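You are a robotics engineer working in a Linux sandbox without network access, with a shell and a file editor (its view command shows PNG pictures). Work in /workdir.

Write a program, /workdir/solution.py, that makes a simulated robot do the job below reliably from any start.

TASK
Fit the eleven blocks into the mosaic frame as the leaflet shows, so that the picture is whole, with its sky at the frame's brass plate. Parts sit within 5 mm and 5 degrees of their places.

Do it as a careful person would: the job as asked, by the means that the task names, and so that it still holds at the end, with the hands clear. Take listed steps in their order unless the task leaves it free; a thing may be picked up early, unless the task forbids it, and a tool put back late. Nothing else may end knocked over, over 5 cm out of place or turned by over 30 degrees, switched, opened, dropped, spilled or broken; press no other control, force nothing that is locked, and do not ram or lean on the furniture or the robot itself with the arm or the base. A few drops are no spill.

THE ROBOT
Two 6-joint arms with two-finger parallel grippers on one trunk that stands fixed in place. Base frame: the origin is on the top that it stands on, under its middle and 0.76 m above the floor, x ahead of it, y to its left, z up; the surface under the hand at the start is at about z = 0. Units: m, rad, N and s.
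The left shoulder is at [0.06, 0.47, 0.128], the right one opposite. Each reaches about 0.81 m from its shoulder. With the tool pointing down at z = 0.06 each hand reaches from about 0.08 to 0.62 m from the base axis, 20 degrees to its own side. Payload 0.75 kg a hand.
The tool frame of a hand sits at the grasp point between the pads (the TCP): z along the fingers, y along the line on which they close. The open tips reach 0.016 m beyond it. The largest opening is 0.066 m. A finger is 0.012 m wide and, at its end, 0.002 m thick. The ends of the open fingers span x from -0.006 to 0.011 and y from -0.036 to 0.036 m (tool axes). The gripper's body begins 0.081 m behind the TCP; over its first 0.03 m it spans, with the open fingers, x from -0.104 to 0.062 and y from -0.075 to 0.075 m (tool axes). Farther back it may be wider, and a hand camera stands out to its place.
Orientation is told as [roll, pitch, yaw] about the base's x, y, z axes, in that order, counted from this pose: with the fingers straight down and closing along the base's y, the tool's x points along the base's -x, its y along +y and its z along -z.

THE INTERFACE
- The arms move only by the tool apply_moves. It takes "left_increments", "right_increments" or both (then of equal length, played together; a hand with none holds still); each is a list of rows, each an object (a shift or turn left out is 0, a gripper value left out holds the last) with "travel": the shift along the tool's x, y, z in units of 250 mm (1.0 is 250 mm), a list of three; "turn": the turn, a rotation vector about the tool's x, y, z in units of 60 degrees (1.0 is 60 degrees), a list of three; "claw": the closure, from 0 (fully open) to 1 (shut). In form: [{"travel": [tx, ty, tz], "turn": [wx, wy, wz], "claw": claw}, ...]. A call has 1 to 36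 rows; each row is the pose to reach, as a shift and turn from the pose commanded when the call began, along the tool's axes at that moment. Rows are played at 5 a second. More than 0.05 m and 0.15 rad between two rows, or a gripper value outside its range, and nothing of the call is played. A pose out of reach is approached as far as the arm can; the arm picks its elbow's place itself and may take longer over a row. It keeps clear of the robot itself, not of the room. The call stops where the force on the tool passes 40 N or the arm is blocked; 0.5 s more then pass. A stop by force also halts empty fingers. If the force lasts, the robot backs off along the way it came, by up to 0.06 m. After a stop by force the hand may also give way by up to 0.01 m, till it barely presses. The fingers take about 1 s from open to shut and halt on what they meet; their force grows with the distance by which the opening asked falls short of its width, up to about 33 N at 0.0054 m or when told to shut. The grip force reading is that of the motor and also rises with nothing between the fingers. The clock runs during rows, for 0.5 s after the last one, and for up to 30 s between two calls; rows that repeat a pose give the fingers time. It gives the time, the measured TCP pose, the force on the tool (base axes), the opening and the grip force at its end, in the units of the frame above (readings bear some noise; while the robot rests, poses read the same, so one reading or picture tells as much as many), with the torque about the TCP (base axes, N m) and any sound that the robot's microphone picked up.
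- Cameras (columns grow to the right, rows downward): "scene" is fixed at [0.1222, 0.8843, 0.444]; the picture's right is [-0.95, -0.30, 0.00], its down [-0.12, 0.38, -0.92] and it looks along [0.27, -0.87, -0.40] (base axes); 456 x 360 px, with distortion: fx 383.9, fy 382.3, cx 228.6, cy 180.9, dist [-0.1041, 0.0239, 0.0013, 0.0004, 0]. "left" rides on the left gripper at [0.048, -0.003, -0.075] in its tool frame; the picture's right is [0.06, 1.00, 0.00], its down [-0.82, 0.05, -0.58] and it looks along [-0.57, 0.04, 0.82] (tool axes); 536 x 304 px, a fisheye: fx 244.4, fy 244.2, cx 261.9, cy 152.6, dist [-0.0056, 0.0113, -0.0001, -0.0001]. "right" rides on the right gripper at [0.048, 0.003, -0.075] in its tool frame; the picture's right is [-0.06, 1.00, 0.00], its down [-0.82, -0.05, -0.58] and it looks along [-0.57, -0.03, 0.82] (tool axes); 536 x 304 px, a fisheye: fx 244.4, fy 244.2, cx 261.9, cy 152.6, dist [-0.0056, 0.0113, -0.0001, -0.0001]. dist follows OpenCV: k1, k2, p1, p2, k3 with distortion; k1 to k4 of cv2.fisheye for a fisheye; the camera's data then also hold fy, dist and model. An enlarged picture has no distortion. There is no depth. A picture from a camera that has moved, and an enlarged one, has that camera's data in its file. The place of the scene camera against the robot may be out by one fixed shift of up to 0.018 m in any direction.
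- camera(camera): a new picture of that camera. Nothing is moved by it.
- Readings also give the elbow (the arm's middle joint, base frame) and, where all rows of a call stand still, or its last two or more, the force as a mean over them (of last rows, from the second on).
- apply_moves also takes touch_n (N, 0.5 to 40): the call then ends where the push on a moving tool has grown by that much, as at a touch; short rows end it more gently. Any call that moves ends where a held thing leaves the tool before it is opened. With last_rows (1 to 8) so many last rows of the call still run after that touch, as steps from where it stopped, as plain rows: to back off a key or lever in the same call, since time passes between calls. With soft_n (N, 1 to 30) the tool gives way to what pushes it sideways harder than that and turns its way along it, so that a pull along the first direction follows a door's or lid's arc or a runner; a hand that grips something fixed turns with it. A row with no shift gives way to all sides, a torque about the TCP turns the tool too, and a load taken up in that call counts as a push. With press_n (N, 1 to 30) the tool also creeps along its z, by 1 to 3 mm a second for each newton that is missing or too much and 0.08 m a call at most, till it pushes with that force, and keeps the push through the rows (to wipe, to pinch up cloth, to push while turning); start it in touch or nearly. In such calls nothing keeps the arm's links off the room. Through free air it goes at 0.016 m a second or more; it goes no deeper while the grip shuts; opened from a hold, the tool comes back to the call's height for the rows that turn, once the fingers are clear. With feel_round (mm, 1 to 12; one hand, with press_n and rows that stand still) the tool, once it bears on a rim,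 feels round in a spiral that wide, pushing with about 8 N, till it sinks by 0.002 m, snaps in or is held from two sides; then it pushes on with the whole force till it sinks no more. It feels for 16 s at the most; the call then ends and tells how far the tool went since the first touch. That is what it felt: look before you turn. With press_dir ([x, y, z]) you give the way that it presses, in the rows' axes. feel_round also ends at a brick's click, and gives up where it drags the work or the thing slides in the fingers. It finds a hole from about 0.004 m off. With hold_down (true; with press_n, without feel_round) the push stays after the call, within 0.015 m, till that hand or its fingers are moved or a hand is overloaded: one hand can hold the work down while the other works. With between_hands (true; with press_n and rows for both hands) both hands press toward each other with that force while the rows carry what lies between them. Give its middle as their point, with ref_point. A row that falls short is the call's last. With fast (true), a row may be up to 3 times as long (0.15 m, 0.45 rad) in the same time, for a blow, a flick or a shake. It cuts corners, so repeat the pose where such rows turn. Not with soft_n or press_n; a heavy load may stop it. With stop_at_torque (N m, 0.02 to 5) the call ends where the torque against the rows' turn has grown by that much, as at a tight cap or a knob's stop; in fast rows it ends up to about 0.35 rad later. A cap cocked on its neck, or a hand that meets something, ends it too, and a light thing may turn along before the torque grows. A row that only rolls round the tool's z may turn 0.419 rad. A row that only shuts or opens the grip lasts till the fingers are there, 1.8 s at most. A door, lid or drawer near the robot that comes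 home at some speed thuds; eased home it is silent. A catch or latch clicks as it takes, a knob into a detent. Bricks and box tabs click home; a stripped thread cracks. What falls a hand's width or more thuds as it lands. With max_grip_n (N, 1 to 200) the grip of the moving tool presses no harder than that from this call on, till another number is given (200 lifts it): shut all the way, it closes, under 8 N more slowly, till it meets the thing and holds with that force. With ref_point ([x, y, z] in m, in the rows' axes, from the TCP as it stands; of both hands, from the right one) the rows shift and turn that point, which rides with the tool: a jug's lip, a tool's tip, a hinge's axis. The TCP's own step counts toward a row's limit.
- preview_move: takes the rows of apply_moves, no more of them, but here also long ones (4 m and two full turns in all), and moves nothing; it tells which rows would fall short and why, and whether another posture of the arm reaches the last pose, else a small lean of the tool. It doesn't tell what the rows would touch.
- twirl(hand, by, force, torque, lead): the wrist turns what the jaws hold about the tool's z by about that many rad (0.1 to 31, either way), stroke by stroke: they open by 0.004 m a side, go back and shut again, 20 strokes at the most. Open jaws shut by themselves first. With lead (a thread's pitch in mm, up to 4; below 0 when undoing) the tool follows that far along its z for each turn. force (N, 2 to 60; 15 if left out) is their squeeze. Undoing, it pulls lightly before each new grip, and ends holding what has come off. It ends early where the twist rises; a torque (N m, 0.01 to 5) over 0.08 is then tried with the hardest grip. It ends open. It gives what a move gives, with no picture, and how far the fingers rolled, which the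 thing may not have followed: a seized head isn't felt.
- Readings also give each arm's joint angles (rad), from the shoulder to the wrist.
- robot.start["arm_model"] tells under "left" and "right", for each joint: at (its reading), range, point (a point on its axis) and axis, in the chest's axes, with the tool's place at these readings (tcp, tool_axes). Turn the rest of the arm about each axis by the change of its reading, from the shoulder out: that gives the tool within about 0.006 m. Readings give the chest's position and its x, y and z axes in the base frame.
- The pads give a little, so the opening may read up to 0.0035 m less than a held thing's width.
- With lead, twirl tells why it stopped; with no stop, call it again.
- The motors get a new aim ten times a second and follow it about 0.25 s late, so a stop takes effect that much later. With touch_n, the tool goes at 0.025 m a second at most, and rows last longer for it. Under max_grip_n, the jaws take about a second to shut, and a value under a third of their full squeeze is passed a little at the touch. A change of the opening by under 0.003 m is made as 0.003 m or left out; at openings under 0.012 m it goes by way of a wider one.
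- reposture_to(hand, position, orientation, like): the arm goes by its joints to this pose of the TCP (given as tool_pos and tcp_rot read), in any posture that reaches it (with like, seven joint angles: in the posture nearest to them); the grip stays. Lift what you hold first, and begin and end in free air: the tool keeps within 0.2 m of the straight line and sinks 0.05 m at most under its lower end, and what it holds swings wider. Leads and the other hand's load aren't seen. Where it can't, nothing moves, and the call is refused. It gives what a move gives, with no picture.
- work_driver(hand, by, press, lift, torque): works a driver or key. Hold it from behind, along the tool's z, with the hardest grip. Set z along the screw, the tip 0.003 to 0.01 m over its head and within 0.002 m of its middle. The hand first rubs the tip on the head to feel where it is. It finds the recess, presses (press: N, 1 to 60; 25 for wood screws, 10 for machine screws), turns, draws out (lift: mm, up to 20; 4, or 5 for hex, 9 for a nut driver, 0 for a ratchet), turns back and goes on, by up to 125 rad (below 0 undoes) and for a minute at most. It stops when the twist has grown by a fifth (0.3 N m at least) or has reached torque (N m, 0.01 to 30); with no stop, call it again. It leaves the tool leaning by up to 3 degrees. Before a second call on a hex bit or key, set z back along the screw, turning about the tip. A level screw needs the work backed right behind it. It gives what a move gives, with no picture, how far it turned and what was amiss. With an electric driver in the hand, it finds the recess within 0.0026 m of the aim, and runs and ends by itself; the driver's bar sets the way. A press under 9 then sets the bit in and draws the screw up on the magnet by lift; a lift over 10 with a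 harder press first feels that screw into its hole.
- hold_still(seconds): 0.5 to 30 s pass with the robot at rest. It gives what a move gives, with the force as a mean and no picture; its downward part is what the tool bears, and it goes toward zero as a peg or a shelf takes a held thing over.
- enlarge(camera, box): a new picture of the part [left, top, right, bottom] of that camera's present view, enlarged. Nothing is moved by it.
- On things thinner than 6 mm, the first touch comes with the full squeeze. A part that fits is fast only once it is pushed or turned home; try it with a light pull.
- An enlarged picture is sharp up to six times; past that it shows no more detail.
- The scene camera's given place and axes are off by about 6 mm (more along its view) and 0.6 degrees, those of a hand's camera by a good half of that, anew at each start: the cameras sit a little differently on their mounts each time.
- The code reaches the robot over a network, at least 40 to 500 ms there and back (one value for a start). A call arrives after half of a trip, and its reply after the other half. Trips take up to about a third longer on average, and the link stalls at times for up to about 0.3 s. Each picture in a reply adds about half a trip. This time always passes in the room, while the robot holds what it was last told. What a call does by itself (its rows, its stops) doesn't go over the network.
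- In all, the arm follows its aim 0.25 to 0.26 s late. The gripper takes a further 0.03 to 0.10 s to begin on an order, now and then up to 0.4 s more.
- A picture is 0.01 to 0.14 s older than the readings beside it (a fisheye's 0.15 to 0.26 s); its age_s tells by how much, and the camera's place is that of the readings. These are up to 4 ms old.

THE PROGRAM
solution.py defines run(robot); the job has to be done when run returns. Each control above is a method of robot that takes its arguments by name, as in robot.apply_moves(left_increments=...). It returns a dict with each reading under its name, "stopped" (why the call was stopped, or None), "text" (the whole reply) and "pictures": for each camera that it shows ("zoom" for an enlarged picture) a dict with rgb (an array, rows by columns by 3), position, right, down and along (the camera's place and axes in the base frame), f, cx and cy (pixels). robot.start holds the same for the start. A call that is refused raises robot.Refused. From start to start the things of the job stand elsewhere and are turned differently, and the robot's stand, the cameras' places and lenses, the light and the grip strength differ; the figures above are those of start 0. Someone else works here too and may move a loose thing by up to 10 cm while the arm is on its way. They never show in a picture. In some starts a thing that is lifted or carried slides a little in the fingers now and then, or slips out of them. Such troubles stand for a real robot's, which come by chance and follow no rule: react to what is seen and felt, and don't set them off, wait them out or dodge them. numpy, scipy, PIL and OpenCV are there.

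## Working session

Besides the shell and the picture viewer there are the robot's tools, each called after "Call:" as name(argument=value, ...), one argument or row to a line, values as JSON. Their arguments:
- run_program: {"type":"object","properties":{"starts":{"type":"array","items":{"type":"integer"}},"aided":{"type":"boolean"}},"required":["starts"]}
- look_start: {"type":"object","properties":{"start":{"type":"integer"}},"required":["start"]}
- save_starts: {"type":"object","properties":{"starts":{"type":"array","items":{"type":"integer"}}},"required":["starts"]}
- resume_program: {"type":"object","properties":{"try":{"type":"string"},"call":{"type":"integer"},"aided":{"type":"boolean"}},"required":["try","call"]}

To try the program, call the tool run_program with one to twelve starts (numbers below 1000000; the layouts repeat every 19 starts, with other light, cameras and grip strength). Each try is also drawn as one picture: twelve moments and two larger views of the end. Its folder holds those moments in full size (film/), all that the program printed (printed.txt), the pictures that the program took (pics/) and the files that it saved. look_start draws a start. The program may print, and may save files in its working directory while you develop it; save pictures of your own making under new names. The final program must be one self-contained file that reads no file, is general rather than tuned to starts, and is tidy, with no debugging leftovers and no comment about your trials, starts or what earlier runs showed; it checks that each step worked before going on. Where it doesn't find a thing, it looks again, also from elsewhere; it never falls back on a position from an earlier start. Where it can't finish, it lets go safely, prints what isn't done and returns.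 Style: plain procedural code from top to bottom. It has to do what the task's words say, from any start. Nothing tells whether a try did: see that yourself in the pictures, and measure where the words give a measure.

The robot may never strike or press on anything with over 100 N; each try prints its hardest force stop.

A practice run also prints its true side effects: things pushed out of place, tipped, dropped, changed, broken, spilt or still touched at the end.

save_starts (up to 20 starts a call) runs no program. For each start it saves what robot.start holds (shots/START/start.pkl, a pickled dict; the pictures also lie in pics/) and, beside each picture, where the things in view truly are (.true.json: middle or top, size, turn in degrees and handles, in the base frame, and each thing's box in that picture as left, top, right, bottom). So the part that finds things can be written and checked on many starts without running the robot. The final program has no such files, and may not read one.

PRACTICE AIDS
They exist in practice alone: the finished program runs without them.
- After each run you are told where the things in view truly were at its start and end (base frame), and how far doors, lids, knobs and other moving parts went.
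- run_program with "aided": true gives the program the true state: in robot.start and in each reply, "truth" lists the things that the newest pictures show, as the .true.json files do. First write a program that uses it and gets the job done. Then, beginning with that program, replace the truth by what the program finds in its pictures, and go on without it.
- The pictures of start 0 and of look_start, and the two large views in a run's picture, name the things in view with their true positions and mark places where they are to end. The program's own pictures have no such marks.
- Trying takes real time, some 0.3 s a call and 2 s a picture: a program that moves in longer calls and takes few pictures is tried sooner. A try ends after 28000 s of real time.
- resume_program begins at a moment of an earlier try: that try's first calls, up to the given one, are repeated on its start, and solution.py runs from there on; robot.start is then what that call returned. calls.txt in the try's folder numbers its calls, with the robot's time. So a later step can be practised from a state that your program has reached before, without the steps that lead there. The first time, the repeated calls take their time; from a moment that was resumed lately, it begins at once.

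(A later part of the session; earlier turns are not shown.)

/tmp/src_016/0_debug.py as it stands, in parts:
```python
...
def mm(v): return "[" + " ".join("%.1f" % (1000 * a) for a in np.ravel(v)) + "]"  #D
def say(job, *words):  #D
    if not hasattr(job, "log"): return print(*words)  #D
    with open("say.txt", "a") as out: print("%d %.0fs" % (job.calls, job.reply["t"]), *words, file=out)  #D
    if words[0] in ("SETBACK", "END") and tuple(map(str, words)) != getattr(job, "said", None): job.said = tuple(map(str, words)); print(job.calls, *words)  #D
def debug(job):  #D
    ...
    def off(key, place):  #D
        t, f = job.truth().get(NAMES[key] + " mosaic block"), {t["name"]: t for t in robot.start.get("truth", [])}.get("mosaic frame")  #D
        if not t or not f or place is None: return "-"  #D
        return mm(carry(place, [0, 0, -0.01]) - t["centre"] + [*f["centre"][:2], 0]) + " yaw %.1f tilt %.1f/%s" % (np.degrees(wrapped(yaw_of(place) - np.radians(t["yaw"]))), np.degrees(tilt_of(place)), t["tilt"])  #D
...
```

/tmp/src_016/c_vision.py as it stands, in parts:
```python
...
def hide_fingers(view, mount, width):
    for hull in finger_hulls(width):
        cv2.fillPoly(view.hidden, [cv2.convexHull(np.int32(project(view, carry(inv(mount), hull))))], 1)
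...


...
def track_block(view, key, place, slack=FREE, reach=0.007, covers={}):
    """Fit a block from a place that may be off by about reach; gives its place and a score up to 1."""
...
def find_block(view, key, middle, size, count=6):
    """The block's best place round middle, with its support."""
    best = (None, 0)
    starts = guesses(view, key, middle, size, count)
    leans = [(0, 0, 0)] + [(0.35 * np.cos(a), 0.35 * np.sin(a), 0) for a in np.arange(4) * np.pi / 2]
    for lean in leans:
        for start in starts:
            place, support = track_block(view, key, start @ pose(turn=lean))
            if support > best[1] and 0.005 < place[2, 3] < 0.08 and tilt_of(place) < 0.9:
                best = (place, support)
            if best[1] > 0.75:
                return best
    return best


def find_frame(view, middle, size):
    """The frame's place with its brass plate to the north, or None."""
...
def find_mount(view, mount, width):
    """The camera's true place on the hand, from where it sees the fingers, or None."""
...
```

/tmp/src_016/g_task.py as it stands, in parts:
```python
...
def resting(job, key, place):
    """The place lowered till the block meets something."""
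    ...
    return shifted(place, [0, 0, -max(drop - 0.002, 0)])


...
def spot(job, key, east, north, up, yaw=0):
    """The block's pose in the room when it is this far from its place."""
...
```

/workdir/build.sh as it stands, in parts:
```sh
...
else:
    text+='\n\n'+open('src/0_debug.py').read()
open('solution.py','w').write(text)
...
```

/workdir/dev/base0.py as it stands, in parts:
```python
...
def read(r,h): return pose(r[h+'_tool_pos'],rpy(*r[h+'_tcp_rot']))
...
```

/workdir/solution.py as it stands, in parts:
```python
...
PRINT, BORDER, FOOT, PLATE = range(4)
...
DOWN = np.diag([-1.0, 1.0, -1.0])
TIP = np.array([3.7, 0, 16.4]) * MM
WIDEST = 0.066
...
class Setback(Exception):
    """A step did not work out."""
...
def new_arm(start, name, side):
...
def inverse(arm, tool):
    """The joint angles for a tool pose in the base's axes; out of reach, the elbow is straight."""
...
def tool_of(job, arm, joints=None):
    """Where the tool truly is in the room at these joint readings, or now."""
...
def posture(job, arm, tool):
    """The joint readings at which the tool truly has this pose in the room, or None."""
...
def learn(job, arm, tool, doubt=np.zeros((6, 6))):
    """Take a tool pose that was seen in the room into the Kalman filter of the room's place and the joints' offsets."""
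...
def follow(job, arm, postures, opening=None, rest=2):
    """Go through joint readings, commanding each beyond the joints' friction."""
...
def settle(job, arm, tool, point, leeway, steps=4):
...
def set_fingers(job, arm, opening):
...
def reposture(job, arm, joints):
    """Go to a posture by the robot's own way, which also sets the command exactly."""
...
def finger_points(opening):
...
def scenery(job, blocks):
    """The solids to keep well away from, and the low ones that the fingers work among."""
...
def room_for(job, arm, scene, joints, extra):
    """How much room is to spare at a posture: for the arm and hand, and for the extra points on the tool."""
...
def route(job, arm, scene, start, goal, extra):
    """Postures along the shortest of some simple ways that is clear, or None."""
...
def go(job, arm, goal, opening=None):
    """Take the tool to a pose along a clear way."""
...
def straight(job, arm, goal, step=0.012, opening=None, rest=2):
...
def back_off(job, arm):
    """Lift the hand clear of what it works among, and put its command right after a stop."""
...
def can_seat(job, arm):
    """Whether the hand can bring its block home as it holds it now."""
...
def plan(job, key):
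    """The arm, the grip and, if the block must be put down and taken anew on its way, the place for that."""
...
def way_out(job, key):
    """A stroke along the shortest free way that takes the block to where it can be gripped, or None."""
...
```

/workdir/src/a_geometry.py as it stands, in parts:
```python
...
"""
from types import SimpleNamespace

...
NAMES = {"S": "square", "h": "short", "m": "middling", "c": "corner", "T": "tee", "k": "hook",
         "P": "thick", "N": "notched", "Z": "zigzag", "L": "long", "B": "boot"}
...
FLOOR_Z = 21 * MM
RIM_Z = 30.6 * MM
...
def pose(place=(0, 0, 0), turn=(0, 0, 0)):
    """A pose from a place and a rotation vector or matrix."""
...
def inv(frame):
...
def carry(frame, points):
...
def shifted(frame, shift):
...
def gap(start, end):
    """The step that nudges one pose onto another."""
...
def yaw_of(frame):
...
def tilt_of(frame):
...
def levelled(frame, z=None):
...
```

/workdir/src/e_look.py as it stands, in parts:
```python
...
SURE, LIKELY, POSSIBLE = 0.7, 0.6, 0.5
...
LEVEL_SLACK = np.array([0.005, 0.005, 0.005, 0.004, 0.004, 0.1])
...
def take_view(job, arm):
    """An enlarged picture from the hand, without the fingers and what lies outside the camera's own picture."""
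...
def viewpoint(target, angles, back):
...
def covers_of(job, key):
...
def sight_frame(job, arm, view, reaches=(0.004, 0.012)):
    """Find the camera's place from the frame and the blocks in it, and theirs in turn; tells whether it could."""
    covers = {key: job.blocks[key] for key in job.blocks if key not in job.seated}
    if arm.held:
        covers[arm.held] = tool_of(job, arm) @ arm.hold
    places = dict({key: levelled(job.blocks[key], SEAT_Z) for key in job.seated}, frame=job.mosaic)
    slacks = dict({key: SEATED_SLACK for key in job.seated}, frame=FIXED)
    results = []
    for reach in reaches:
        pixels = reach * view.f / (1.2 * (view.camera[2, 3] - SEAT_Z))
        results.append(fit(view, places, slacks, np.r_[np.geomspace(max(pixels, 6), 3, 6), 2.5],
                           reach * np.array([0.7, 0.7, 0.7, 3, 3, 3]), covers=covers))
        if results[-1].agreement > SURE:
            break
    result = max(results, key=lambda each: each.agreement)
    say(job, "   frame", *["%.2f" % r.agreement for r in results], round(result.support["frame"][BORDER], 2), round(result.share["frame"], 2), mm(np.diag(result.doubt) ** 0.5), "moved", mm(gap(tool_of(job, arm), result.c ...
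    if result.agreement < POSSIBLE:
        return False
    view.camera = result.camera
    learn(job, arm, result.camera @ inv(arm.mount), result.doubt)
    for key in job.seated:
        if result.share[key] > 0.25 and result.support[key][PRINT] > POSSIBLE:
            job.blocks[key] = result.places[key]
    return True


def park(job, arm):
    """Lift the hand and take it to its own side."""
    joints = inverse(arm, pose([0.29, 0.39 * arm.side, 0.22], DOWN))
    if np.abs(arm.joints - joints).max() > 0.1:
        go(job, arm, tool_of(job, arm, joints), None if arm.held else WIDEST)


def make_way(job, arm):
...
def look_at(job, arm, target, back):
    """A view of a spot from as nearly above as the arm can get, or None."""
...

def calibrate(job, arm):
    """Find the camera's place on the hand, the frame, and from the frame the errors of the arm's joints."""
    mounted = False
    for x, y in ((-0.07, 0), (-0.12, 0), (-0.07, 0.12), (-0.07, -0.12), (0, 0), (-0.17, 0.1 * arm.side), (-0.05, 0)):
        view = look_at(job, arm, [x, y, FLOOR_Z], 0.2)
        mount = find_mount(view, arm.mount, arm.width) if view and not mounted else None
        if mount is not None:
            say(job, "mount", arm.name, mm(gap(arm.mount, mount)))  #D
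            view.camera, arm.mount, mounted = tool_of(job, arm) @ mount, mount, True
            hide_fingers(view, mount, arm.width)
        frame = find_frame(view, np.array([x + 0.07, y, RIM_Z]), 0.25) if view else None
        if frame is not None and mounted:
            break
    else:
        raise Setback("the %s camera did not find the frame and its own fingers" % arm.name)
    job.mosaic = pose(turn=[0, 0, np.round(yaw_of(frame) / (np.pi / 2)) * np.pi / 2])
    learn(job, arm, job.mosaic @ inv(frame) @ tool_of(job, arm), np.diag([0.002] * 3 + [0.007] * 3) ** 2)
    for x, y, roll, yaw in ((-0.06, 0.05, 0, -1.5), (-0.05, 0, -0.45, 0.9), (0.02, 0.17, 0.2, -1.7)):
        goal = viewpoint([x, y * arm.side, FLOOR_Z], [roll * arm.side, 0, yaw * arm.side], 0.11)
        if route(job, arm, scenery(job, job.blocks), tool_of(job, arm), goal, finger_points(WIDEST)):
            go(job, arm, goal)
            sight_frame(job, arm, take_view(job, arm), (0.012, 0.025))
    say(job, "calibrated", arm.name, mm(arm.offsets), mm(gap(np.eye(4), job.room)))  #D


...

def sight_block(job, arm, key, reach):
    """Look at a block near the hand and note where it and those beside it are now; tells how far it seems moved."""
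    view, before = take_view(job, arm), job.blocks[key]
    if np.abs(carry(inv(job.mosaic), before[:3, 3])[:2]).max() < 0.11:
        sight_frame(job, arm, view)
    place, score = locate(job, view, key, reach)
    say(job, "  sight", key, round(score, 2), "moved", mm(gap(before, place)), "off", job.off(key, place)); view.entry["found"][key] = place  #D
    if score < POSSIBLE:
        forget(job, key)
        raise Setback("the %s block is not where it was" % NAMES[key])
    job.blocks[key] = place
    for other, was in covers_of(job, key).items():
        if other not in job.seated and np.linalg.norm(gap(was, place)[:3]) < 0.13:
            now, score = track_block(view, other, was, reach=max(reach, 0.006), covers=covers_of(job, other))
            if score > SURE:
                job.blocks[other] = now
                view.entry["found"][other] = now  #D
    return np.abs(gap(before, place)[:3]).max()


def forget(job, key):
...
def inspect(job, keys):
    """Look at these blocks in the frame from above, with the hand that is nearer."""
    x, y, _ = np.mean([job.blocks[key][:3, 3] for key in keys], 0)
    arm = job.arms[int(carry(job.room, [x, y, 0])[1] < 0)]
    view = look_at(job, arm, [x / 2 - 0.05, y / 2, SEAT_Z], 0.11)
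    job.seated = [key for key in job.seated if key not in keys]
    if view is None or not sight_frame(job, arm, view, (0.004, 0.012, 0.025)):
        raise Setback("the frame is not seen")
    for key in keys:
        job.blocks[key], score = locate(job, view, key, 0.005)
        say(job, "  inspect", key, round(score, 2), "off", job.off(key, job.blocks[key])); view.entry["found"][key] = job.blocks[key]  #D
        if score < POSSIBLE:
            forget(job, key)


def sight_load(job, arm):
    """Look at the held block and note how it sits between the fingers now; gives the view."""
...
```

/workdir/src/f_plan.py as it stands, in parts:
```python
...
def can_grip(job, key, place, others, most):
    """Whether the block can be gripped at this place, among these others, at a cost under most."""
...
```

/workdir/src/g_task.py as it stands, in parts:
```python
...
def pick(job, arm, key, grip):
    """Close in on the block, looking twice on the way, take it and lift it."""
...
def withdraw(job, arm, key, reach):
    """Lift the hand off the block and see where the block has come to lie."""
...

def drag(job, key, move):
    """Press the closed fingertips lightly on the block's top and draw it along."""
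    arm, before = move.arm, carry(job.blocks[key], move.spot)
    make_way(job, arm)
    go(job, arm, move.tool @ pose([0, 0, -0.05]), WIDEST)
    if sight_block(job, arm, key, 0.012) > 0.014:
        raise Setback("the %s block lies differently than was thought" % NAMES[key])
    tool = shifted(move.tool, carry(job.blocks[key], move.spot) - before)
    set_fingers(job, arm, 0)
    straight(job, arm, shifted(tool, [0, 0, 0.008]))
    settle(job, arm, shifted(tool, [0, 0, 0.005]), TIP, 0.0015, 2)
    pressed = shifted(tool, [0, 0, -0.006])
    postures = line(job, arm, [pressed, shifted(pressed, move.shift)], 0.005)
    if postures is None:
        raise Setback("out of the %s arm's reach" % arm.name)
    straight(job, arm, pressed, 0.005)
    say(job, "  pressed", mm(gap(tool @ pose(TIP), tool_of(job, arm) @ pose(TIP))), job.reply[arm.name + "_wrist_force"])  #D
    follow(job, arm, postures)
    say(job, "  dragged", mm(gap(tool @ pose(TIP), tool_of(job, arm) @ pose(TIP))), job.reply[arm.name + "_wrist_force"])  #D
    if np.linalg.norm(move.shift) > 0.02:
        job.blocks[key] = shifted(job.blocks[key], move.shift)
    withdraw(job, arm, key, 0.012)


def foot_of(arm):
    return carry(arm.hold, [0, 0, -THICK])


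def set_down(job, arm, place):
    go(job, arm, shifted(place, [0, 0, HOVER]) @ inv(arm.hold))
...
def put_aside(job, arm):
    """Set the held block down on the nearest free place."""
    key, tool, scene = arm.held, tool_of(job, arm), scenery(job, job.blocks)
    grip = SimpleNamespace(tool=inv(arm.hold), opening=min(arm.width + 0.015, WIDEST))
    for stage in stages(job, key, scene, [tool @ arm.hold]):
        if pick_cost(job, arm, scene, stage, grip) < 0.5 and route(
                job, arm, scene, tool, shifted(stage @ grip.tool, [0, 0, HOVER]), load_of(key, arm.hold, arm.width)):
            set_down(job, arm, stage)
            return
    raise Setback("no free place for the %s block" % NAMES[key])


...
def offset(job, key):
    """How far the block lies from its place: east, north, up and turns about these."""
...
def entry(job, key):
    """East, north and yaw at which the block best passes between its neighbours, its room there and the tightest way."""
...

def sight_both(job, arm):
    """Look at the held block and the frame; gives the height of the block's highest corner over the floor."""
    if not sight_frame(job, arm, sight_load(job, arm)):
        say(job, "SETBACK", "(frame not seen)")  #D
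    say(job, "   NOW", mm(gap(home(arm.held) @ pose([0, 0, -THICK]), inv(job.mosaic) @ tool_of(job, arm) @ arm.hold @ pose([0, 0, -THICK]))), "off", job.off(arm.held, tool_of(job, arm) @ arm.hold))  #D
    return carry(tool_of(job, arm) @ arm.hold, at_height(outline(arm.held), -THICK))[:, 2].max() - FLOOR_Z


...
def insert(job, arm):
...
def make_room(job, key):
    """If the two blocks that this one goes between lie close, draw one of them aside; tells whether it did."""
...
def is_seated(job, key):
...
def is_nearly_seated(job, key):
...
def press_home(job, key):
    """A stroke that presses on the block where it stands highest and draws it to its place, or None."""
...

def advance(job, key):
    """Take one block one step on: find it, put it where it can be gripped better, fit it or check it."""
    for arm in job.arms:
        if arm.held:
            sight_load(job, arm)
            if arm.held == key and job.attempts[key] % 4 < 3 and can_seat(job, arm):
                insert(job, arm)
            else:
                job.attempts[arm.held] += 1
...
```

View /workdir/v/a.png

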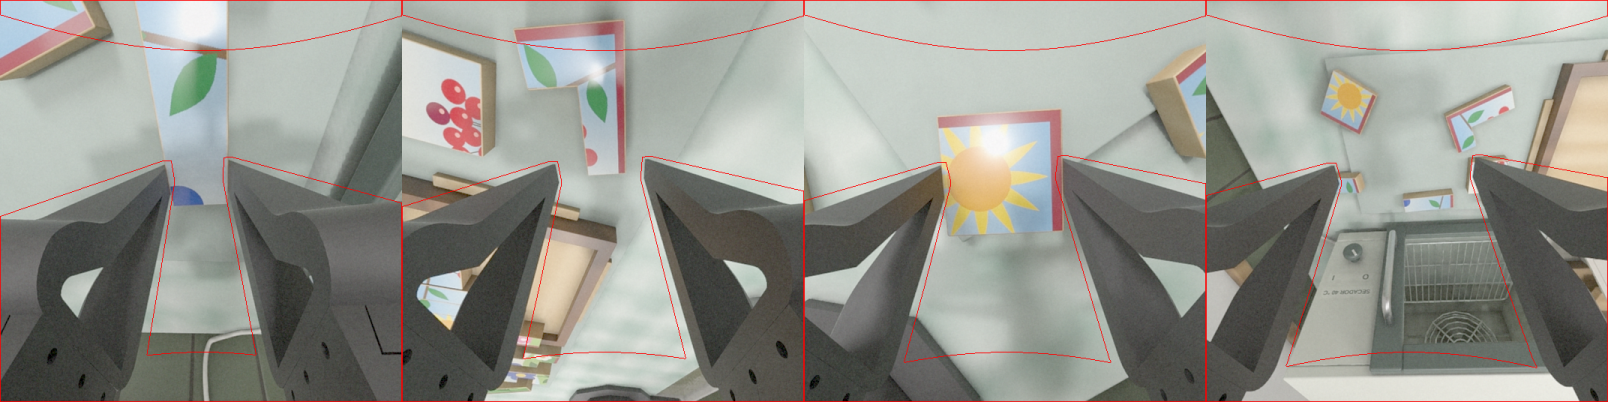

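```bash
cd /workdir && python - <<'E'
def sub(p,pairs):
    s=open(p).read()
    for a,b in pairs:
        assert s.count(a)==1,(p,a,s.count(a));s=s.replace(a,b)
    open(p,'w').write(s)
def between(p,a,b,new):
    s=open(p).read();i=s.index(a);j=s.index(b,i) if b else len(s);open(p,'w').write(s[:i]+new+s[j:])
sub('src/e_look.py',[('''    for key in job.seated:
        if result.share[key] > 0.25 and result.support[key][PRINT] > POSSIBLE:
            job.blocks[key] = result.places[key]
''','''    for key in list(job.seated):
        if result.share[key] > 0.25 and result.support[key][PRINT] > POSSIBLE:
            job.blocks[key] = result.places[key]
        elif result.share[key] > 0.6 and max(result.support[key]) < 0.2:
            say(job, "SETBACK", "(%s is gone)" % key)  #D
            forget(job, key)
''')])
between('src/e_look.py','def calibrate(','def sight_block(','''def seek_frame(job, arm):
    """Look for the frame from one spot after another, and the first time for the camera's place on the hand."""
    for x, y in ((-0.07, 0), (-0.12, 0), (-0.07, 0.12), (-0.07, -0.12), (0, 0), (-0.17, 0.1 * arm.side), (-0.05, 0)):
        view = look_at(job, arm, [x, y, FLOOR_Z], 0.2)
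        if view is None:
            continue
        mount = find_mount(view, arm.mount, arm.width) if arm.mount is arm.told_mount else None
        if mount is not None:
            say(job, "mount", arm.name, mm(gap(arm.mount, mount)))  #D
            view.camera, arm.mount = tool_of(job, arm) @ mount, mount
            hide_fingers(view, mount, arm.width)
        frame = find_frame(view, np.array([x + 0.07, y, RIM_Z]), 0.25)
        if frame is not None and arm.mount is not arm.told_mount:
            return frame
    raise Setback("the %s camera did not find the frame and its own fingers" % arm.name)


def calibrate(job, arm):
    """Find the frame, and from views of it the errors of the arm's joints."""
    frame = seek_frame(job, arm)
    job.mosaic = pose(turn=[0, 0, np.round(yaw_of(frame) / (np.pi / 2)) * np.pi / 2])
    learn(job, arm, job.mosaic @ inv(frame) @ tool_of(job, arm), np.diag([0.002] * 3 + [0.007] * 3) ** 2)
    seen = 0
    for x, y, roll, yaw in ((-0.06, 0.05, 0, -1.5), (-0.05, 0, -0.45, 0.9), (0.02, 0.17, 0.2, -1.7)):
        goal = viewpoint([x, y * arm.side, FLOOR_Z], [roll * arm.side, 0, yaw * arm.side], 0.11)
        if route(job, arm, scenery(job, job.blocks), tool_of(job, arm), goal, finger_points(WIDEST)):
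            go(job, arm, goal)
            seen += sight_frame(job, arm, take_view(job, arm), (0.012, 0.025))
    say(job, "calibrated", arm.name, seen, mm(arm.offsets), mm(gap(np.eye(4), job.room)))  #D
    return seen > 0


def trace_frame(job):
    """Look for the frame anew and, if it has been moved, note its new place and that of the blocks in it."""
    frame = levelled(seek_frame(job, next(arm for arm in job.arms if not arm.held)), 0)
    if np.linalg.norm(gap(job.mosaic, frame) * [1, 1, 0, 0, 0, 0.1]) > 0.008:
        say(job, "SETBACK", "(frame moved)", mm(gap(job.mosaic, frame)))  #D
        for key in job.seated:
            job.blocks[key] = frame @ inv(job.mosaic) @ job.blocks[key]
        job.mosaic = frame


def prefer_level(view, key, found, starts, covers):
    """Glare can feign a tilt: gives a level place and its score in stead of those found, if it is nearly as good."""
    level = max((track_block(view, key, levelled(start), LEVEL_SLACK, 0.003, covers) for start in starts),
                key=lambda each: each[1])
    return level if level[1] > found[1] - 0.035 else found


def search(job, keys, near=None):
    """Look over the table, from the given place outward, till these blocks are found; tells whether they are."""
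    spots = [(x, y, 0.21) for y in (-0.3, 0.3) for x in (-0.07, 0.05)] + [(-0.19, -0.3, 0.21), (0.14, -0.27, 0.28)]
    spots += [(x, y, 0.21) for y in (0.3, -0.1, 0.1, -0.42, 0.42) for x in (-0.2, -0.11, -0.01, 0.08)]
    if near is not None:
        spots = [(near[0] + x, near[1], 0.2) for x in (-0.02, -0.11, 0.06)] + sorted(
            spots, key=lambda spot: np.hypot(spot[0] - near[0], spot[1] - near[1]))
    scores = {key: 0 for key in keys if key not in job.blocks}
    for count, (x, y, back) in enumerate(spots):
        wanted = [key for key in scores if scores[key] < (SURE if count < 5 and near is None else LIKELY)]
        if not wanted:
            break
        arm = job.arms[int(carry(job.room, [x, y, 0])[1] < 0)]
        view = look_at(job, arm, [x, y, 0.03], back)
        for key in wanted if view else ():
            for level in (0.028,) if near is None else (0.028, 0.055):
                place, score = find_block(view, key, np.array([x + 0.04, y, level]), 0.22)
                if score > max(scores[key], LIKELY):
                    job.blocks[key], scores[key] = prefer_level(view, key, (place, score), [place], {})[0], score
                    say(job, "found", key, round(score, 2), "off", job.off(key, job.blocks[key])); view.entry["found"][key] = job.blocks[key]  #D
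                if scores[key] > SURE:
                    break
    return all(key in job.blocks for key in keys)


def locate(job, view, key, reach):
    """A block's place near the one noted, and its score."""
    before, covers = job.blocks[key], covers_of(job, key)
    found = track_block(view, key, before, reach=reach, covers=covers)
    if found[1] < SURE:
        found = max(found, find_block(view, key, before[:3, 3], 0.12), key=lambda each: each[1])
    return found if found[0] is None else prefer_level(view, key, found, [found[0], before], covers)


''')
sub('src/e_look.py',[('''    return found if found[0] is None else prefer_level(''','''    return prefer_level('''),
('''    if view is None or not sight_frame(job, arm, view, (0.004, 0.012, 0.025)):
        raise Setback("the frame is not seen")
''','''    if view is None or not sight_frame(job, arm, view, (0.004, 0.012, 0.025)):
        trace_frame(job)
        raise Setback("the frame is not where it was")
''')])
sub('src/c_vision.py',[("    best = (None, 0)\n","    best = (pose(middle), 0)\n")])
between('src/g_task.py','def drag(','def foot_of(','''def drag(job, key, move):
    """Press the closed fingertips lightly on the block's top and draw it along, as far as the hand has room."""
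    arm, before = move.arm, carry(job.blocks[key], move.spot)
    make_way(job, arm)
    go(job, arm, move.tool @ pose([0, 0, -0.05]), WIDEST)
    moved = sight_block(job, arm, key, 0.012)
    tool, scene = shifted(move.tool, carry(job.blocks[key], move.spot) - before), scenery(job, covers_of(job, key))
    pace = 0.001 if tilt_of(job.blocks[key]) > 0.2 else 0.005
    postures, made = [], np.zeros(3)
    for shift in np.linspace(np.zeros(3), move.shift, int(np.linalg.norm(move.shift) / pace) + 2):
        touching, pressing = (posture(job, arm, shifted(tool, shift - [0, 0, z])) for z in (0, 0.006))
        if touching is None or pressing is None or min(room_for(job, arm, scene, touching, finger_points(0))) < -0.003:
            break
        postures, made = postures + [pressing], shift
    if moved > 0.014 or len(postures) < 2:
        raise Setback("the %s block lies differently than was thought" % NAMES[key])
    set_fingers(job, arm, 0)
    straight(job, arm, shifted(tool, [0, 0, 0.008]))
    settle(job, arm, shifted(tool, [0, 0, 0.005]), TIP, 0.0015, 2)
    follow(job, arm, np.linspace(arm.joints, postures[0], 4)[1:])
    say(job, "  pressed", mm(gap(tool @ pose(TIP), tool_of(job, arm) @ pose(TIP))), job.reply[arm.name + "_wrist_force"])  #D
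    follow(job, arm, postures[1:])
    say(job, "  dragged", mm(made), mm(gap(tool @ pose(TIP), tool_of(job, arm) @ pose(TIP))), job.reply[arm.name + "_wrist_force"])  #D
    if np.linalg.norm(made) > 0.02:
        job.blocks[key] = shifted(job.blocks[key], made)
    withdraw(job, arm, key, 0.012)


''')
sub('src/g_task.py',[('''    """Set the held block down on the nearest free place."""''','''    """Set the held block down on the nearest free place, else where it is."""'''),
('''    raise Setback("no free place for the %s block" % NAMES[key])
''','''    set_down(job, arm, resting(job, key, tool @ arm.hold))
'''),
('''    if not sight_frame(job, arm, sight_load(job, arm)):
        say(job, "SETBACK", "(frame not seen)")  #D
''','''    job.frame_seen = sight_frame(job, arm, sight_load(job, arm))
    if not job.frame_seen: say(job, "SETBACK", "(frame not seen)")  #D
'''),
('''        sight_both(job, arm)
        shift, room, tightest = entry(job, key)
''','''        sight_both(job, arm)
        if height and not job.frame_seen and attempt == 0:
            trace_frame(job)
            raise Setback("the frame is not where it was")
        shift, room, tightest = entry(job, key)
''')])
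between('src/g_task.py','def advance(',None,'''def draw_out(job, key):
    """If the furniture keeps the fingers from the block, draw it into the open; tells whether no more is to be done."""
    if not search(job, [key], job.lost.get(key)) or can_grip(job, key, job.blocks[key], {}, np.inf):
        return True
    move = way_out(job, key)
    if move:
        drag(job, key, move)
    return move is None


def carry_on(job, arm, key):
    """Go on with the block that a hand still holds: try again to fit it, or put it down to take it anew."""
    sight_load(job, arm)
    if arm.held == key and job.attempts[key] % 4 < 3 and can_seat(job, arm):
        insert(job, arm)
    else:
        job.attempts[arm.held] += 1
        put_aside(job, arm)


def move_on(job, key):
    """Fit a loose block, or do what has to come first: make room for it, draw it along or put it somewhere handier."""
    nearly = is_nearly_seated(job, key)
    if not nearly and make_room(job, key):
        return
    job.presses[key] += nearly
    steps = None if nearly and job.presses[key] % 3 else plan(job, key)
    if steps is None:
        move = press_home(job, key) if nearly else way_out(job, key)
        if move is None:
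            forget(job, key)
            raise Setback("the %s block can be neither gripped nor drawn" % NAMES[key])
        drag(job, key, move)
        return
    arm, grip, stage = steps
    pick(job, arm, key, grip)
    if stage is not None:
        set_down(job, arm, stage)
    elif can_seat(job, arm):
        insert(job, arm)


def waiting(job):
    return [key for key in NAMES if key not in job.seated]


def advance(job, key):
    """Take the block that is due one step on; tells whether it is due no longer."""
    for arm in job.arms:
        if arm.held:
            carry_on(job, arm, key)
            return False
    if not search(job, [key], job.lost.get(key)):
        raise Setback("the %s block was not found" % NAMES[key])
    if is_nearly_seated(job, key) and not is_seated(job, key):
        inspect(job, [key])
    if key in job.blocks and is_seated(job, key):
        job.seated.append(key)
    elif key in job.blocks and waiting(job)[0] == key:
        move_on(job, key)
    return waiting(job)[:1] != [key]


def check_whole(job):
    """Look over the finished picture, one half with each hand; only blocks that lie flat in place stay seated."""
    keys = sorted(job.seated, key=lambda key: job.blocks[key][1, 3])
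    for half in (keys[:6], keys[6:]):
        half = [key for key in half if key in job.blocks]
        inspect(job, half)
        job.seated += [key for key in half if key in job.blocks and is_seated(job, key)]
    return not waiting(job)


def stand_by(job):
    """Bring both hands to their own sides, where their moves begin."""
    for arm in job.arms:
        reposture(job, arm, inverse(arm, parked(arm)))
    return True


def clear_hand(job, arm):
    if arm.held:
        put_aside(job, arm)
    park(job, arm)
    return True


def recover(job):
    """After a setback, get the hands clear and note a block that has left them."""
    for arm in job.arms:
        tool = tool_of(job, arm)
        back_off(job, arm)
        if arm.held and arm.width < 0.02:
            job.lost[arm.held], arm.held = (tool @ arm.hold)[:3, 3], None


def persist(job, tries, step, *subject):
    """Repeat a step till it tells that it is done, recovering from whatever goes wrong; tells whether it got done."""
    for _ in range(tries):
        try:
            if job.shaken:
                recover(job)
            job.shaken = False
            if step(job, *subject):
                return True
        except Exception as trouble:
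            say(job, "SETBACK", trouble if isinstance(trouble, Setback) else __import__("traceback").format_exc())  #D
            job.shaken, job.trouble = True, str(trouble)
    return False


def assemble(job):
    """Do the job; tells whether the picture was seen to be whole."""
    if not persist(job, 2, stand_by):
        return False
    for arm in job.arms:
        if not persist(job, 3, calibrate, arm):
            return False
    persist(job, 2, search, list(NAMES))
    for key in NAMES:
        persist(job, 6, draw_out, key)
    for _ in range(4 * len(NAMES)):
        if not waiting(job):
            if persist(job, 1, check_whole):
                return True
        elif not persist(job, 16, advance, waiting(job)[0]):
            return False
    return False


def run(robot):
    job = SimpleNamespace(
        robot=robot, arms=[new_arm(robot.start, "left", 1), new_arm(robot.start, "right", -1)],
        room=pose([0.33, -0.04, 0]), mosaic=np.eye(4), frame_seen=False,
        doubt=np.diag([0.1, 0.1, 0.001, 0.001, 0.001, 0.02] + ([0.04] * 5 + [0.06]) * 2) ** 2,
        blocks={}, seated=[], lost={}, tried=[], attempts=Counter(), shoves=Counter(), presses=Counter(),
        shaken=False, trouble="none")
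    debug(job)  #D
    whole = assemble(job)
    for arm in job.arms:
        if not persist(job, 3, clear_hand, arm):
            print("Not done: the %s hand is not clear." % arm.name)
    if whole:
        print("The picture is whole.")
    else:
        print("Not done: the picture was not seen whole. Blocks not in place: %s. Last trouble: %s."
              % (", ".join(NAMES[key] for key in waiting(job)) or "none", job.trouble))
    say(job, "END", "".join(job.seated), worst(job)); pickle.dump(job.log, open("log.pkl", "wb"))  #D
''')
sub('src/a_geometry.py',[("from types import","from collections import Counter\nfrom types import")])
sub('src/e_look.py',[('''def park(job, arm):
    """Lift the hand and take it to its own side."""
    joints = inverse(arm, pose([0.29, 0.39 * arm.side, 0.22], DOWN))
''','''def parked(arm):
    return pose([0.29, 0.39 * arm.side, 0.22], DOWN)


def park(job, arm):
    """Lift the hand and take it to its own side."""
    joints = inverse(arm, parked(arm))
''')])
open('src/0_debug.py','a').write('''def worst(job):  #D
    o = np.array([offset(job, k) for k in job.seated] or [np.zeros(6)])  #D
    return "worst %.1f mm %.1f deg" % (1000 * np.hypot(o[:, 0], o[:, 1]).max(), np.degrees(np.abs(o[:, 5]).max()))  #D
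''')
E
./build.sh final && ./build.sh && python -c "
exec(open('/workdir/solution.py').read())"; python -m pyflakes solution.py 2>&1 | head
```

```text
1760 lines
1817 lines
python3.13: No module named pyflakes
```

Call:
run_program(
  starts=[1,15,7,14,5,9],
  aided=true,
)

```text
start 1: the program ran to its end; ended at 936 s after 295 calls; force stops 0; side effects: none; picture: runs/019_start1/film.png
truly, at the start (base frame, m): square mosaic block middle [0.279, -0.428, 0.015], turned 165.0 degrees; short mosaic block middle [0.365, -0.362, 0.019], turned -102.0 degrees; middling mosaic block middle [0.479, -0.317, 0.015], turned 0.0 degrees; corner mosaic block middle [0.267, -0.269, 0.019], turned -126.0 degrees; hook mosaic block middle [0.292, -0.185, 0.019], turned -89.0 degrees; tee mosaic block middle [0.419, 0.17, 0.019], turned 95.0 degrees; notched mosaic block middle [0.275, 0.28, 0.019], turned -67.0 degrees; thick mosaic block middle [0.431, -0.208, 0.019], turned 72.0 degrees; long mosaic block middle [0.269, 0.395, 0.019], turned 45.0 degrees; zigzag mosaic block middle [0.275, 0.176, 0.019], turned -65.0 degrees; boot mosaic block middle [0.408, 0.273, 0.019], turned 90.0 degrees; drying box door middle [0.501, -0.226, 0.127], turned to -0.0 degrees (shut 0.0, open 110.0); mosaic leaflet middle [0.555, 0.18, 0.143], turned -90.0 degrees; drying box knob middle [0.494, -0.404, 0.08], turned to -35.0 degrees (shut -35.0, open 35.0); mosaic frame middle [0.35, 0.0, 0.021], turned -90.0 degrees; mosaic work board middle [0.35, 0.0, 0.008], turned -90.0 degrees
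truly, at the end (base frame, m): square mosaic block middle [0.408, 0.072, 0.031], turned -90.0 degrees; short mosaic block middle [0.408, 0.031, 0.031], turned -90.0 degrees; middling mosaic block middle [0.479, -0.31, 0.015], turned 0.0 degrees; corner mosaic block middle [0.267, -0.268, 0.019], turned -126.0 degrees; hook mosaic block middle [0.292, -0.184, 0.019], turned -89.0 degrees; tee mosaic block middle [0.419, 0.171, 0.019], turned 95.0 degrees; notched mosaic block middle [0.276, 0.281, 0.019], turned -67.0 degrees; thick mosaic block middle [0.431, -0.207, 0.019], turned 72.0 degrees; long mosaic block middle [0.27, 0.396, 0.019], turned 45.0 degrees; zigzag mosaic block middle [0.275, 0.177, 0.019], turned -65.0 degrees; boot mosaic block middle [0.409, 0.274, 0.019], turned 90.0 degrees; paint cup middle [0.42, 0.45, 0.03], turned -90.0 degrees; drying box plug middle [0.42, -0.598, 0.16], turned 180.0 degrees; drying box knob middle [0.494, -0.404, 0.08], turned to -35.0 degrees (shut -35.0, open 35.0); drying box door middle [0.501, -0.226, 0.127], turned to -0.0 degrees (shut 0.0, open 110.0); glue bowl middle [0.42, 0.565, 0.021], turned -90.0 degrees
truly, parts that move: drying box door turns from 0 (shut) to 110 (open) degrees: -0 at the start, -0 to -0 on the way, -0 at the end; drying box knob turns from -35 (shut) to 35 (open) degrees: -35 at the start, -35 to -35 on the way, -35 at the end
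52 SETBACK the middling block is not where it was
Not done: the picture was not seen whole. Blocks not in place: middling, corner, tee, hook, thick, notched, zigzag, long, boot. Last trouble: the middling block is not where it was.
295 END Sh worst 1.2 mm 0.7 deg

start 15: the program ran to its end; ended at 1024 s after 586 calls; force stops 0; side effects: none; picture: runs/019_start15/film.png
truly, at the start (base frame, m): square mosaic block middle [0.242, -0.541, 0.01], turned 180.0 degrees; short mosaic block middle [0.467, -0.431, 0.019], turned -88.0 degrees; middling mosaic block middle [0.408, -0.37, 0.019], turned 92.0 degrees; corner mosaic block middle [0.246, -0.396, 0.019], turned -112.0 degrees; hook mosaic block middle [0.292, -0.285, 0.019], turned -89.0 degrees; tee mosaic block middle [0.408, 0.085, 0.019], turned 89.0 degrees; notched mosaic block middle [0.292, 0.173, 0.019], turned -88.0 degrees; thick mosaic block middle [0.408, -0.285, 0.019], turned 91.0 degrees; long mosaic block middle [0.296, 0.272, 0.019], turned 81.0 degrees; zigzag mosaic block middle [0.271, 0.07, 0.019], turned 118.0 degrees; boot mosaic block middle [0.408, 0.173, 0.019], turned 90.0 degrees; drying box door middle [0.501, -0.326, 0.127], turned to -0.0 degrees (shut 0.0, open 110.0); mosaic leaflet middle [0.555, 0.08, 0.143], turned -90.0 degrees; mosaic frame middle [0.35, -0.1, 0.021], turned -90.0 degrees; mosaic work board middle [0.35, -0.1, 0.008], turned -90.0 degrees; drying box knob middle [0.494, -0.504, 0.08], turned to -35.0 degrees (shut -35.0, open 35.0)
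truly, at the end (base frame, m): square mosaic block middle [0.41, -0.026, 0.031], turned -90.0 degrees; short mosaic block middle [0.41, -0.067, 0.031], turned -90.0 degrees; middling mosaic block middle [0.396, -0.095, 0.031], turned -90.0 degrees; corner mosaic block middle [0.41, -0.137, 0.031], turned -90.0 degrees; hook mosaic block middle [0.396, -0.167, 0.031], turned -90.0 degrees; tee mosaic block middle [0.341, -0.026, 0.031], turned -90.0 degrees; notched mosaic block middle [0.341, -0.053, 0.031], turned -90.0 degrees; thick mosaic block middle [0.34, -0.136, 0.031], turned -90.0 degrees; long mosaic block middle [0.285, -0.053, 0.031], turned -90.0 degrees; zigzag mosaic block middle [0.313, -0.109, 0.031], turned -90.0 degrees; boot mosaic block middle [0.312, -0.164, 0.031], turned -90.0 degrees; drying box door middle [0.501, -0.326, 0.127], turned to -0.0 degrees (shut 0.0, open 110.0); paint cup middle [0.42, 0.35, 0.03], turned -90.0 degrees; glue bowl middle [0.42, 0.465, 0.021], turned -90.0 degrees; drying box knob middle [0.494, -0.504, 0.08], turned to -35.0 degrees (shut -35.0, open 35.0); bead jar lid middle [0.57, 0.36, 0.087], turned -90.0 degrees
truly, parts that move: drying box door turns from 0 (shut) to 110 (open) degrees: -0 at the start, -0 to -0 on the way, -0 at the end; drying box knob turns from -35 (shut) to 35 (open) degrees: -35 at the start, -35 to -35 on the way, -35 at the end
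The picture is whole.
586 END kBPcZmhLNST worst 2.7 mm 0.5 deg

start 7: the program ran to its end; ended at 1198 s after 675 calls; force stops 0; side effects: none; picture: runs/019_start7/film.png
truly, at the start (base frame, m): square mosaic block middle [0.266, -0.366, 0.019], turned -178.0 degrees; short mosaic block middle [0.398, -0.416, 0.015], turned 60.0 degrees; middling mosaic block middle [0.467, -0.276, 0.019], turned 178.0 degrees; corner mosaic block middle [0.247, -0.271, 0.019], turned -157.0 degrees; hook mosaic block middle [0.292, -0.185, 0.019], turned -89.0 degrees; tee mosaic block middle [0.425, 0.177, 0.019], turned -170.0 degrees; notched mosaic block middle [0.292, 0.273, 0.019], turned -88.0 degrees; thick mosaic block middle [0.408, -0.185, 0.019], turned 91.0 degrees; long mosaic block middle [0.324, 0.418, 0.017], turned 83.0 degrees; zigzag mosaic block middle [0.292, 0.185, 0.019], turned -92.0 degrees; boot mosaic block middle [0.417, 0.353, 0.019], turned 72.0 degrees; drying box door middle [0.501, -0.226, 0.127], turned to 0.0 degrees (shut 0.0, open 110.0); mosaic frame middle [0.35, 0.0, 0.021], turned -90.0 degrees; mosaic leaflet middle [0.555, 0.18, 0.143], turned -90.0 degrees; mosaic work board middle [0.35, 0.0, 0.008], turned -90.0 degrees; drying box knob middle [0.494, -0.404, 0.08], turned to -35.0 degrees (shut -35.0, open 35.0)
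truly, at the end (base frame, m): square mosaic block middle [0.409, 0.073, 0.031], turned -90.0 degrees; short mosaic block middle [0.408, 0.031, 0.031], turned -90.0 degrees; middling mosaic block middle [0.394, 0.003, 0.031], turned -90.0 degrees; corner mosaic block middle [0.408, -0.039, 0.031], turned -90.0 degrees; hook mosaic block middle [0.394, -0.069, 0.031], turned -90.0 degrees; tee mosaic block middle [0.339, 0.072, 0.031], turned -90.0 degrees; notched mosaic block middle [0.339, 0.045, 0.031], turned -90.0 degrees; thick mosaic block middle [0.339, -0.039, 0.031], turned -90.0 degrees; long mosaic block middle [0.283, 0.045, 0.031], turned -91.0 degrees; zigzag mosaic block middle [0.309, -0.011, 0.031], turned -90.0 degrees; boot mosaic block middle [0.31, -0.067, 0.031], turned -90.0 degrees; paint cup middle [0.42, 0.45, 0.03], turned -90.0 degrees; drying box plug middle [0.42, -0.598, 0.16], turned 180.0 degrees; drying box knob middle [0.494, -0.404, 0.08], turned to -35.0 degrees (shut -35.0, open 35.0); drying box door middle [0.501, -0.226, 0.127], turned to 0.0 degrees (shut 0.0, open 110.0); glue bowl middle [0.42, 0.565, 0.021], turned -90.0 degrees
truly, parts that move: drying box door turns from 0 (shut) to 110 (open) degrees: 0 at the start, 0 to 0 on the way, 0 at the end; drying box knob turns from -35 (shut) to 35 (open) degrees: -35 at the start, -35 to -35 on the way, -35 at the end
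456 SETBACK the long block lies differently than was thought
The picture is whole.
675 END kBcPZmhLNTS worst 2.5 mm 0.9 deg

start 14: the program ran to its end; ended at 777 s after 492 calls; force stops 0; side effects: none; picture: runs/019_start14/film.png
truly, at the start (base frame, m): square mosaic block middle [0.22, -0.425, 0.017], turned 45.0 degrees; short mosaic block middle [0.319, -0.427, 0.019], turned 46.0 degrees; middling mosaic block middle [0.472, -0.379, 0.019], turned -161.0 degrees; corner mosaic block middle [0.273, -0.33, 0.019], turned 33.0 degrees; hook mosaic block middle [0.292, -0.235, 0.019], turned -89.0 degrees; tee mosaic block middle [0.395, 0.129, 0.019], turned 61.0 degrees; notched mosaic block middle [0.305, 0.25, 0.019], turned -171.0 degrees; thick mosaic block middle [0.436, -0.238, 0.019], turned 103.0 degrees; long mosaic block middle [0.314, 0.345, 0.019], turned 166.0 degrees; zigzag mosaic block middle [0.283, 0.136, 0.019], turned -2.0 degrees; boot mosaic block middle [0.408, 0.223, 0.019], turned 90.0 degrees; drying box door middle [0.501, -0.276, 0.127], turned to -0.0 degrees (shut 0.0, open 110.0); mosaic leaflet middle [0.555, 0.13, 0.143], turned -90.0 degrees; mosaic frame middle [0.35, -0.05, 0.021], turned -90.0 degrees; mosaic work board middle [0.35, -0.05, 0.008], turned -90.0 degrees; paint cup middle [0.42, 0.4, 0.03], turned -90.0 degrees
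truly, at the end (base frame, m): square mosaic block middle [0.409, 0.023, 0.031], turned -90.0 degrees; short mosaic block middle [0.409, -0.019, 0.031], turned -90.0 degrees; middling mosaic block middle [0.395, -0.048, 0.031], turned -91.0 degrees; corner mosaic block middle [0.409, -0.091, 0.031], turned -90.0 degrees; hook mosaic block middle [0.395, -0.119, 0.031], turned -90.0 degrees; tee mosaic block middle [0.34, 0.022, 0.031], turned -90.0 degrees; notched mosaic block middle [0.34, -0.006, 0.031], turned -91.0 degrees; thick mosaic block middle [0.34, -0.088, 0.031], turned -90.0 degrees; long mosaic block middle [0.283, -0.005, 0.031], turned -91.0 degrees; zigzag mosaic block middle [0.311, -0.061, 0.031], turned -91.0 degrees; boot mosaic block middle [0.312, -0.116, 0.031], turned -91.0 degrees; paint cup middle [0.42, 0.4, 0.03], turned -90.0 degrees; drying box knob middle [0.494, -0.454, 0.08], turned to -35.0 degrees (shut -35.0, open 35.0); drying box door middle [0.501, -0.276, 0.127], turned to -0.0 degrees (shut 0.0, open 110.0); glue bowl middle [0.42, 0.515, 0.021], turned -90.0 degrees; drying box plug middle [0.42, -0.648, 0.16], turned 180.0 degrees
truly, parts that move: drying box door turns from 0 (shut) to 110 (open) degrees: -0 at the start, -0 to -0 on the way, -0 at the end; drying box knob turns from -35 (shut) to 35 (open) degrees: -35 at the start, -35 to -35 on the way, -35 at the end
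159 SETBACK no clear way for the right arm
The picture is whole.
492 END kBcPZmhNLTS worst 2.5 mm 1.2 deg

start 5: the program ran to its end; ended at 36 s after 15 calls; force stops 0; side effects: none; picture: runs/019_start5/film.png
truly, at the start (base frame, m): square mosaic block middle [0.218, -0.477, 0.01], turned -150.0 degrees; short mosaic block middle [0.426, -0.41, 0.017], turned 15.0 degrees; middling mosaic block middle [0.408, -0.27, 0.019], turned 92.0 degrees; corner mosaic block middle [0.127, -0.247, 0.01], turned 148.0 degrees; hook mosaic block middle [0.292, -0.185, 0.019], turned -89.0 degrees; tee mosaic block middle [0.408, 0.185, 0.019], turned 89.0 degrees; notched mosaic block middle [0.292, 0.273, 0.019], turned -88.0 degrees; thick mosaic block middle [0.408, -0.185, 0.019], turned 91.0 degrees; long mosaic block middle [0.294, 0.381, 0.019], turned -59.0 degrees; zigzag mosaic block middle [0.292, 0.185, 0.019], turned -92.0 degrees; boot mosaic block middle [0.408, 0.273, 0.019], turned 90.0 degrees; drying box door middle [0.501, -0.226, 0.127], turned to 0.0 degrees (shut 0.0, open 110.0); mosaic frame middle [0.35, 0.0, 0.021], turned -90.0 degrees; mosaic leaflet middle [0.555, 0.18, 0.143], turned -90.0 degrees; mosaic work board middle [0.35, 0.0, 0.008], turned -90.0 degrees; drying box knob middle [0.494, -0.404, 0.08], turned to -35.0 degrees (shut -35.0, open 35.0)
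truly, at the end (base frame, m): square mosaic block middle [0.218, -0.477, 0.01], turned -150.0 degrees; short mosaic block middle [0.426, -0.41, 0.017], turned 15.0 degrees; middling mosaic block middle [0.408, -0.27, 0.019], turned 92.0 degrees; corner mosaic block middle [0.127, -0.247, 0.01], turned 148.0 degrees; hook mosaic block middle [0.292, -0.185, 0.019], turned -89.0 degrees; tee mosaic block middle [0.408, 0.185, 0.019], turned 89.0 degrees; notched mosaic block middle [0.292, 0.273, 0.019], turned -88.0 degrees; thick mosaic block middle [0.408, -0.185, 0.019], turned 91.0 degrees; long mosaic block middle [0.294, 0.381, 0.019], turned -59.0 degrees; zigzag mosaic block middle [0.292, 0.185, 0.019], turned -92.0 degrees; boot mosaic block middle [0.408, 0.273, 0.019], turned 90.0 degrees; mosaic frame middle [0.35, 0.0, 0.021], turned -90.0 degrees; mosaic work board middle [0.35, 0.0, 0.008], turned -90.0 degrees; paint cup middle [0.42, 0.45, 0.03], turned -90.0 degrees; glue bowl middle [0.42, 0.565, 0.021], turned -90.0 degrees; bead jar lid middle [0.57, 0.46, 0.087], turned -90.0 degrees
truly, parts that move: drying box door turns from 0 (shut) to 110 (open) degrees: 0 at the start, 0 to 0 on the way, 0 at the end; drying box knob turns from -35 (shut) to 35 (open) degrees: -35 at the start, -35 to -35 on the way, -35 at the end
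15 SETBACK no clear way for the right arm
Not done: the right hand is not clear.
Not done: the picture was not seen whole. Blocks not in place: square, short, middling, corner, tee, hook, thick, notched, zigzag, long, boot. Last trouble: no clear way for the right arm.
15 END  worst 0.0 mm 0.0 deg

start 9: the program ran to its end; ended at 37 s after 15 calls; force stops 0; side effects: none; picture: runs/019_start9/film.png
truly, at the start (base frame, m): square mosaic block middle [0.288, -0.379, 0.019], turned 142.0 degrees; short mosaic block middle [0.375, -0.363, 0.019], turned 48.0 degrees; middling mosaic block middle [0.408, -0.27, 0.019], turned 92.0 degrees; corner mosaic block middle [0.188, -0.233, 0.01], turned -112.0 degrees; hook mosaic block middle [0.303, -0.202, 0.019], turned 128.0 degrees; tee mosaic block middle [0.408, 0.185, 0.019], turned 89.0 degrees; notched mosaic block middle [0.292, 0.273, 0.019], turned -88.0 degrees; thick mosaic block middle [0.432, -0.171, 0.019], turned 85.0 degrees; long mosaic block middle [0.266, 0.423, 0.016], turned -78.0 degrees; zigzag mosaic block middle [0.267, 0.182, 0.019], turned -10.0 degrees; boot mosaic block middle [0.392, 0.323, 0.019], turned -23.0 degrees; drying box door middle [0.501, -0.226, 0.127], turned to 0.0 degrees (shut 0.0, open 110.0); mosaic frame middle [0.35, 0.0, 0.021], turned -90.0 degrees; mosaic leaflet middle [0.555, 0.18, 0.143], turned -90.0 degrees; mosaic work board middle [0.35, 0.0, 0.008], turned -90.0 degrees; drying box knob middle [0.494, -0.404, 0.08], turned to -35.0 degrees (shut -35.0, open 35.0)
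truly, at the end (base frame, m): square mosaic block middle [0.288, -0.379, 0.019], turned 142.0 degrees; short mosaic block middle [0.375, -0.363, 0.019], turned 48.0 degrees; middling mosaic block middle [0.408, -0.27, 0.019], turned 92.0 degrees; corner mosaic block middle [0.188, -0.233, 0.01], turned -112.0 degrees; hook mosaic block middle [0.303, -0.202, 0.019], turned 128.0 degrees; tee mosaic block middle [0.408, 0.185, 0.019], turned 89.0 degrees; notched mosaic block middle [0.292, 0.273, 0.019], turned -88.0 degrees; thick mosaic block middle [0.432, -0.171, 0.019], turned 85.0 degrees; long mosaic block middle [0.266, 0.423, 0.016], turned -78.0 degrees; zigzag mosaic block middle [0.267, 0.182, 0.019], turned -10.0 degrees; boot mosaic block middle [0.392, 0.323, 0.019], turned -23.0 degrees; mosaic frame middle [0.35, 0.0, 0.021], turned -90.0 degrees; paint cup middle [0.42, 0.45, 0.03], turned -90.0 degrees; mosaic work board middle [0.35, 0.0, 0.008], turned -90.0 degrees; glue bowl middle [0.42, 0.565, 0.021], turned -90.0 degrees; bead jar lid middle [0.57, 0.46, 0.087], turned -90.0 degrees
truly, parts that move: drying box door turns from 0 (shut) to 110 (open) degrees: 0 at the start, 0 to 0 on the way, 0 at the end; drying box knob turns from -35 (shut) to 35 (open) degrees: -35 at the start, -35 to -35 on the way, -35 at the end
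15 SETBACK no clear way for the right arm
Not done: the right hand is not clear.
Not done: the picture was not seen whole. Blocks not in place: square, short, middling, corner, tee, hook, thick, notched, zigzag, long, boot. Last trouble: no clear way for the right arm.
15 END  worst 0.0 mm 0.0 deg
```

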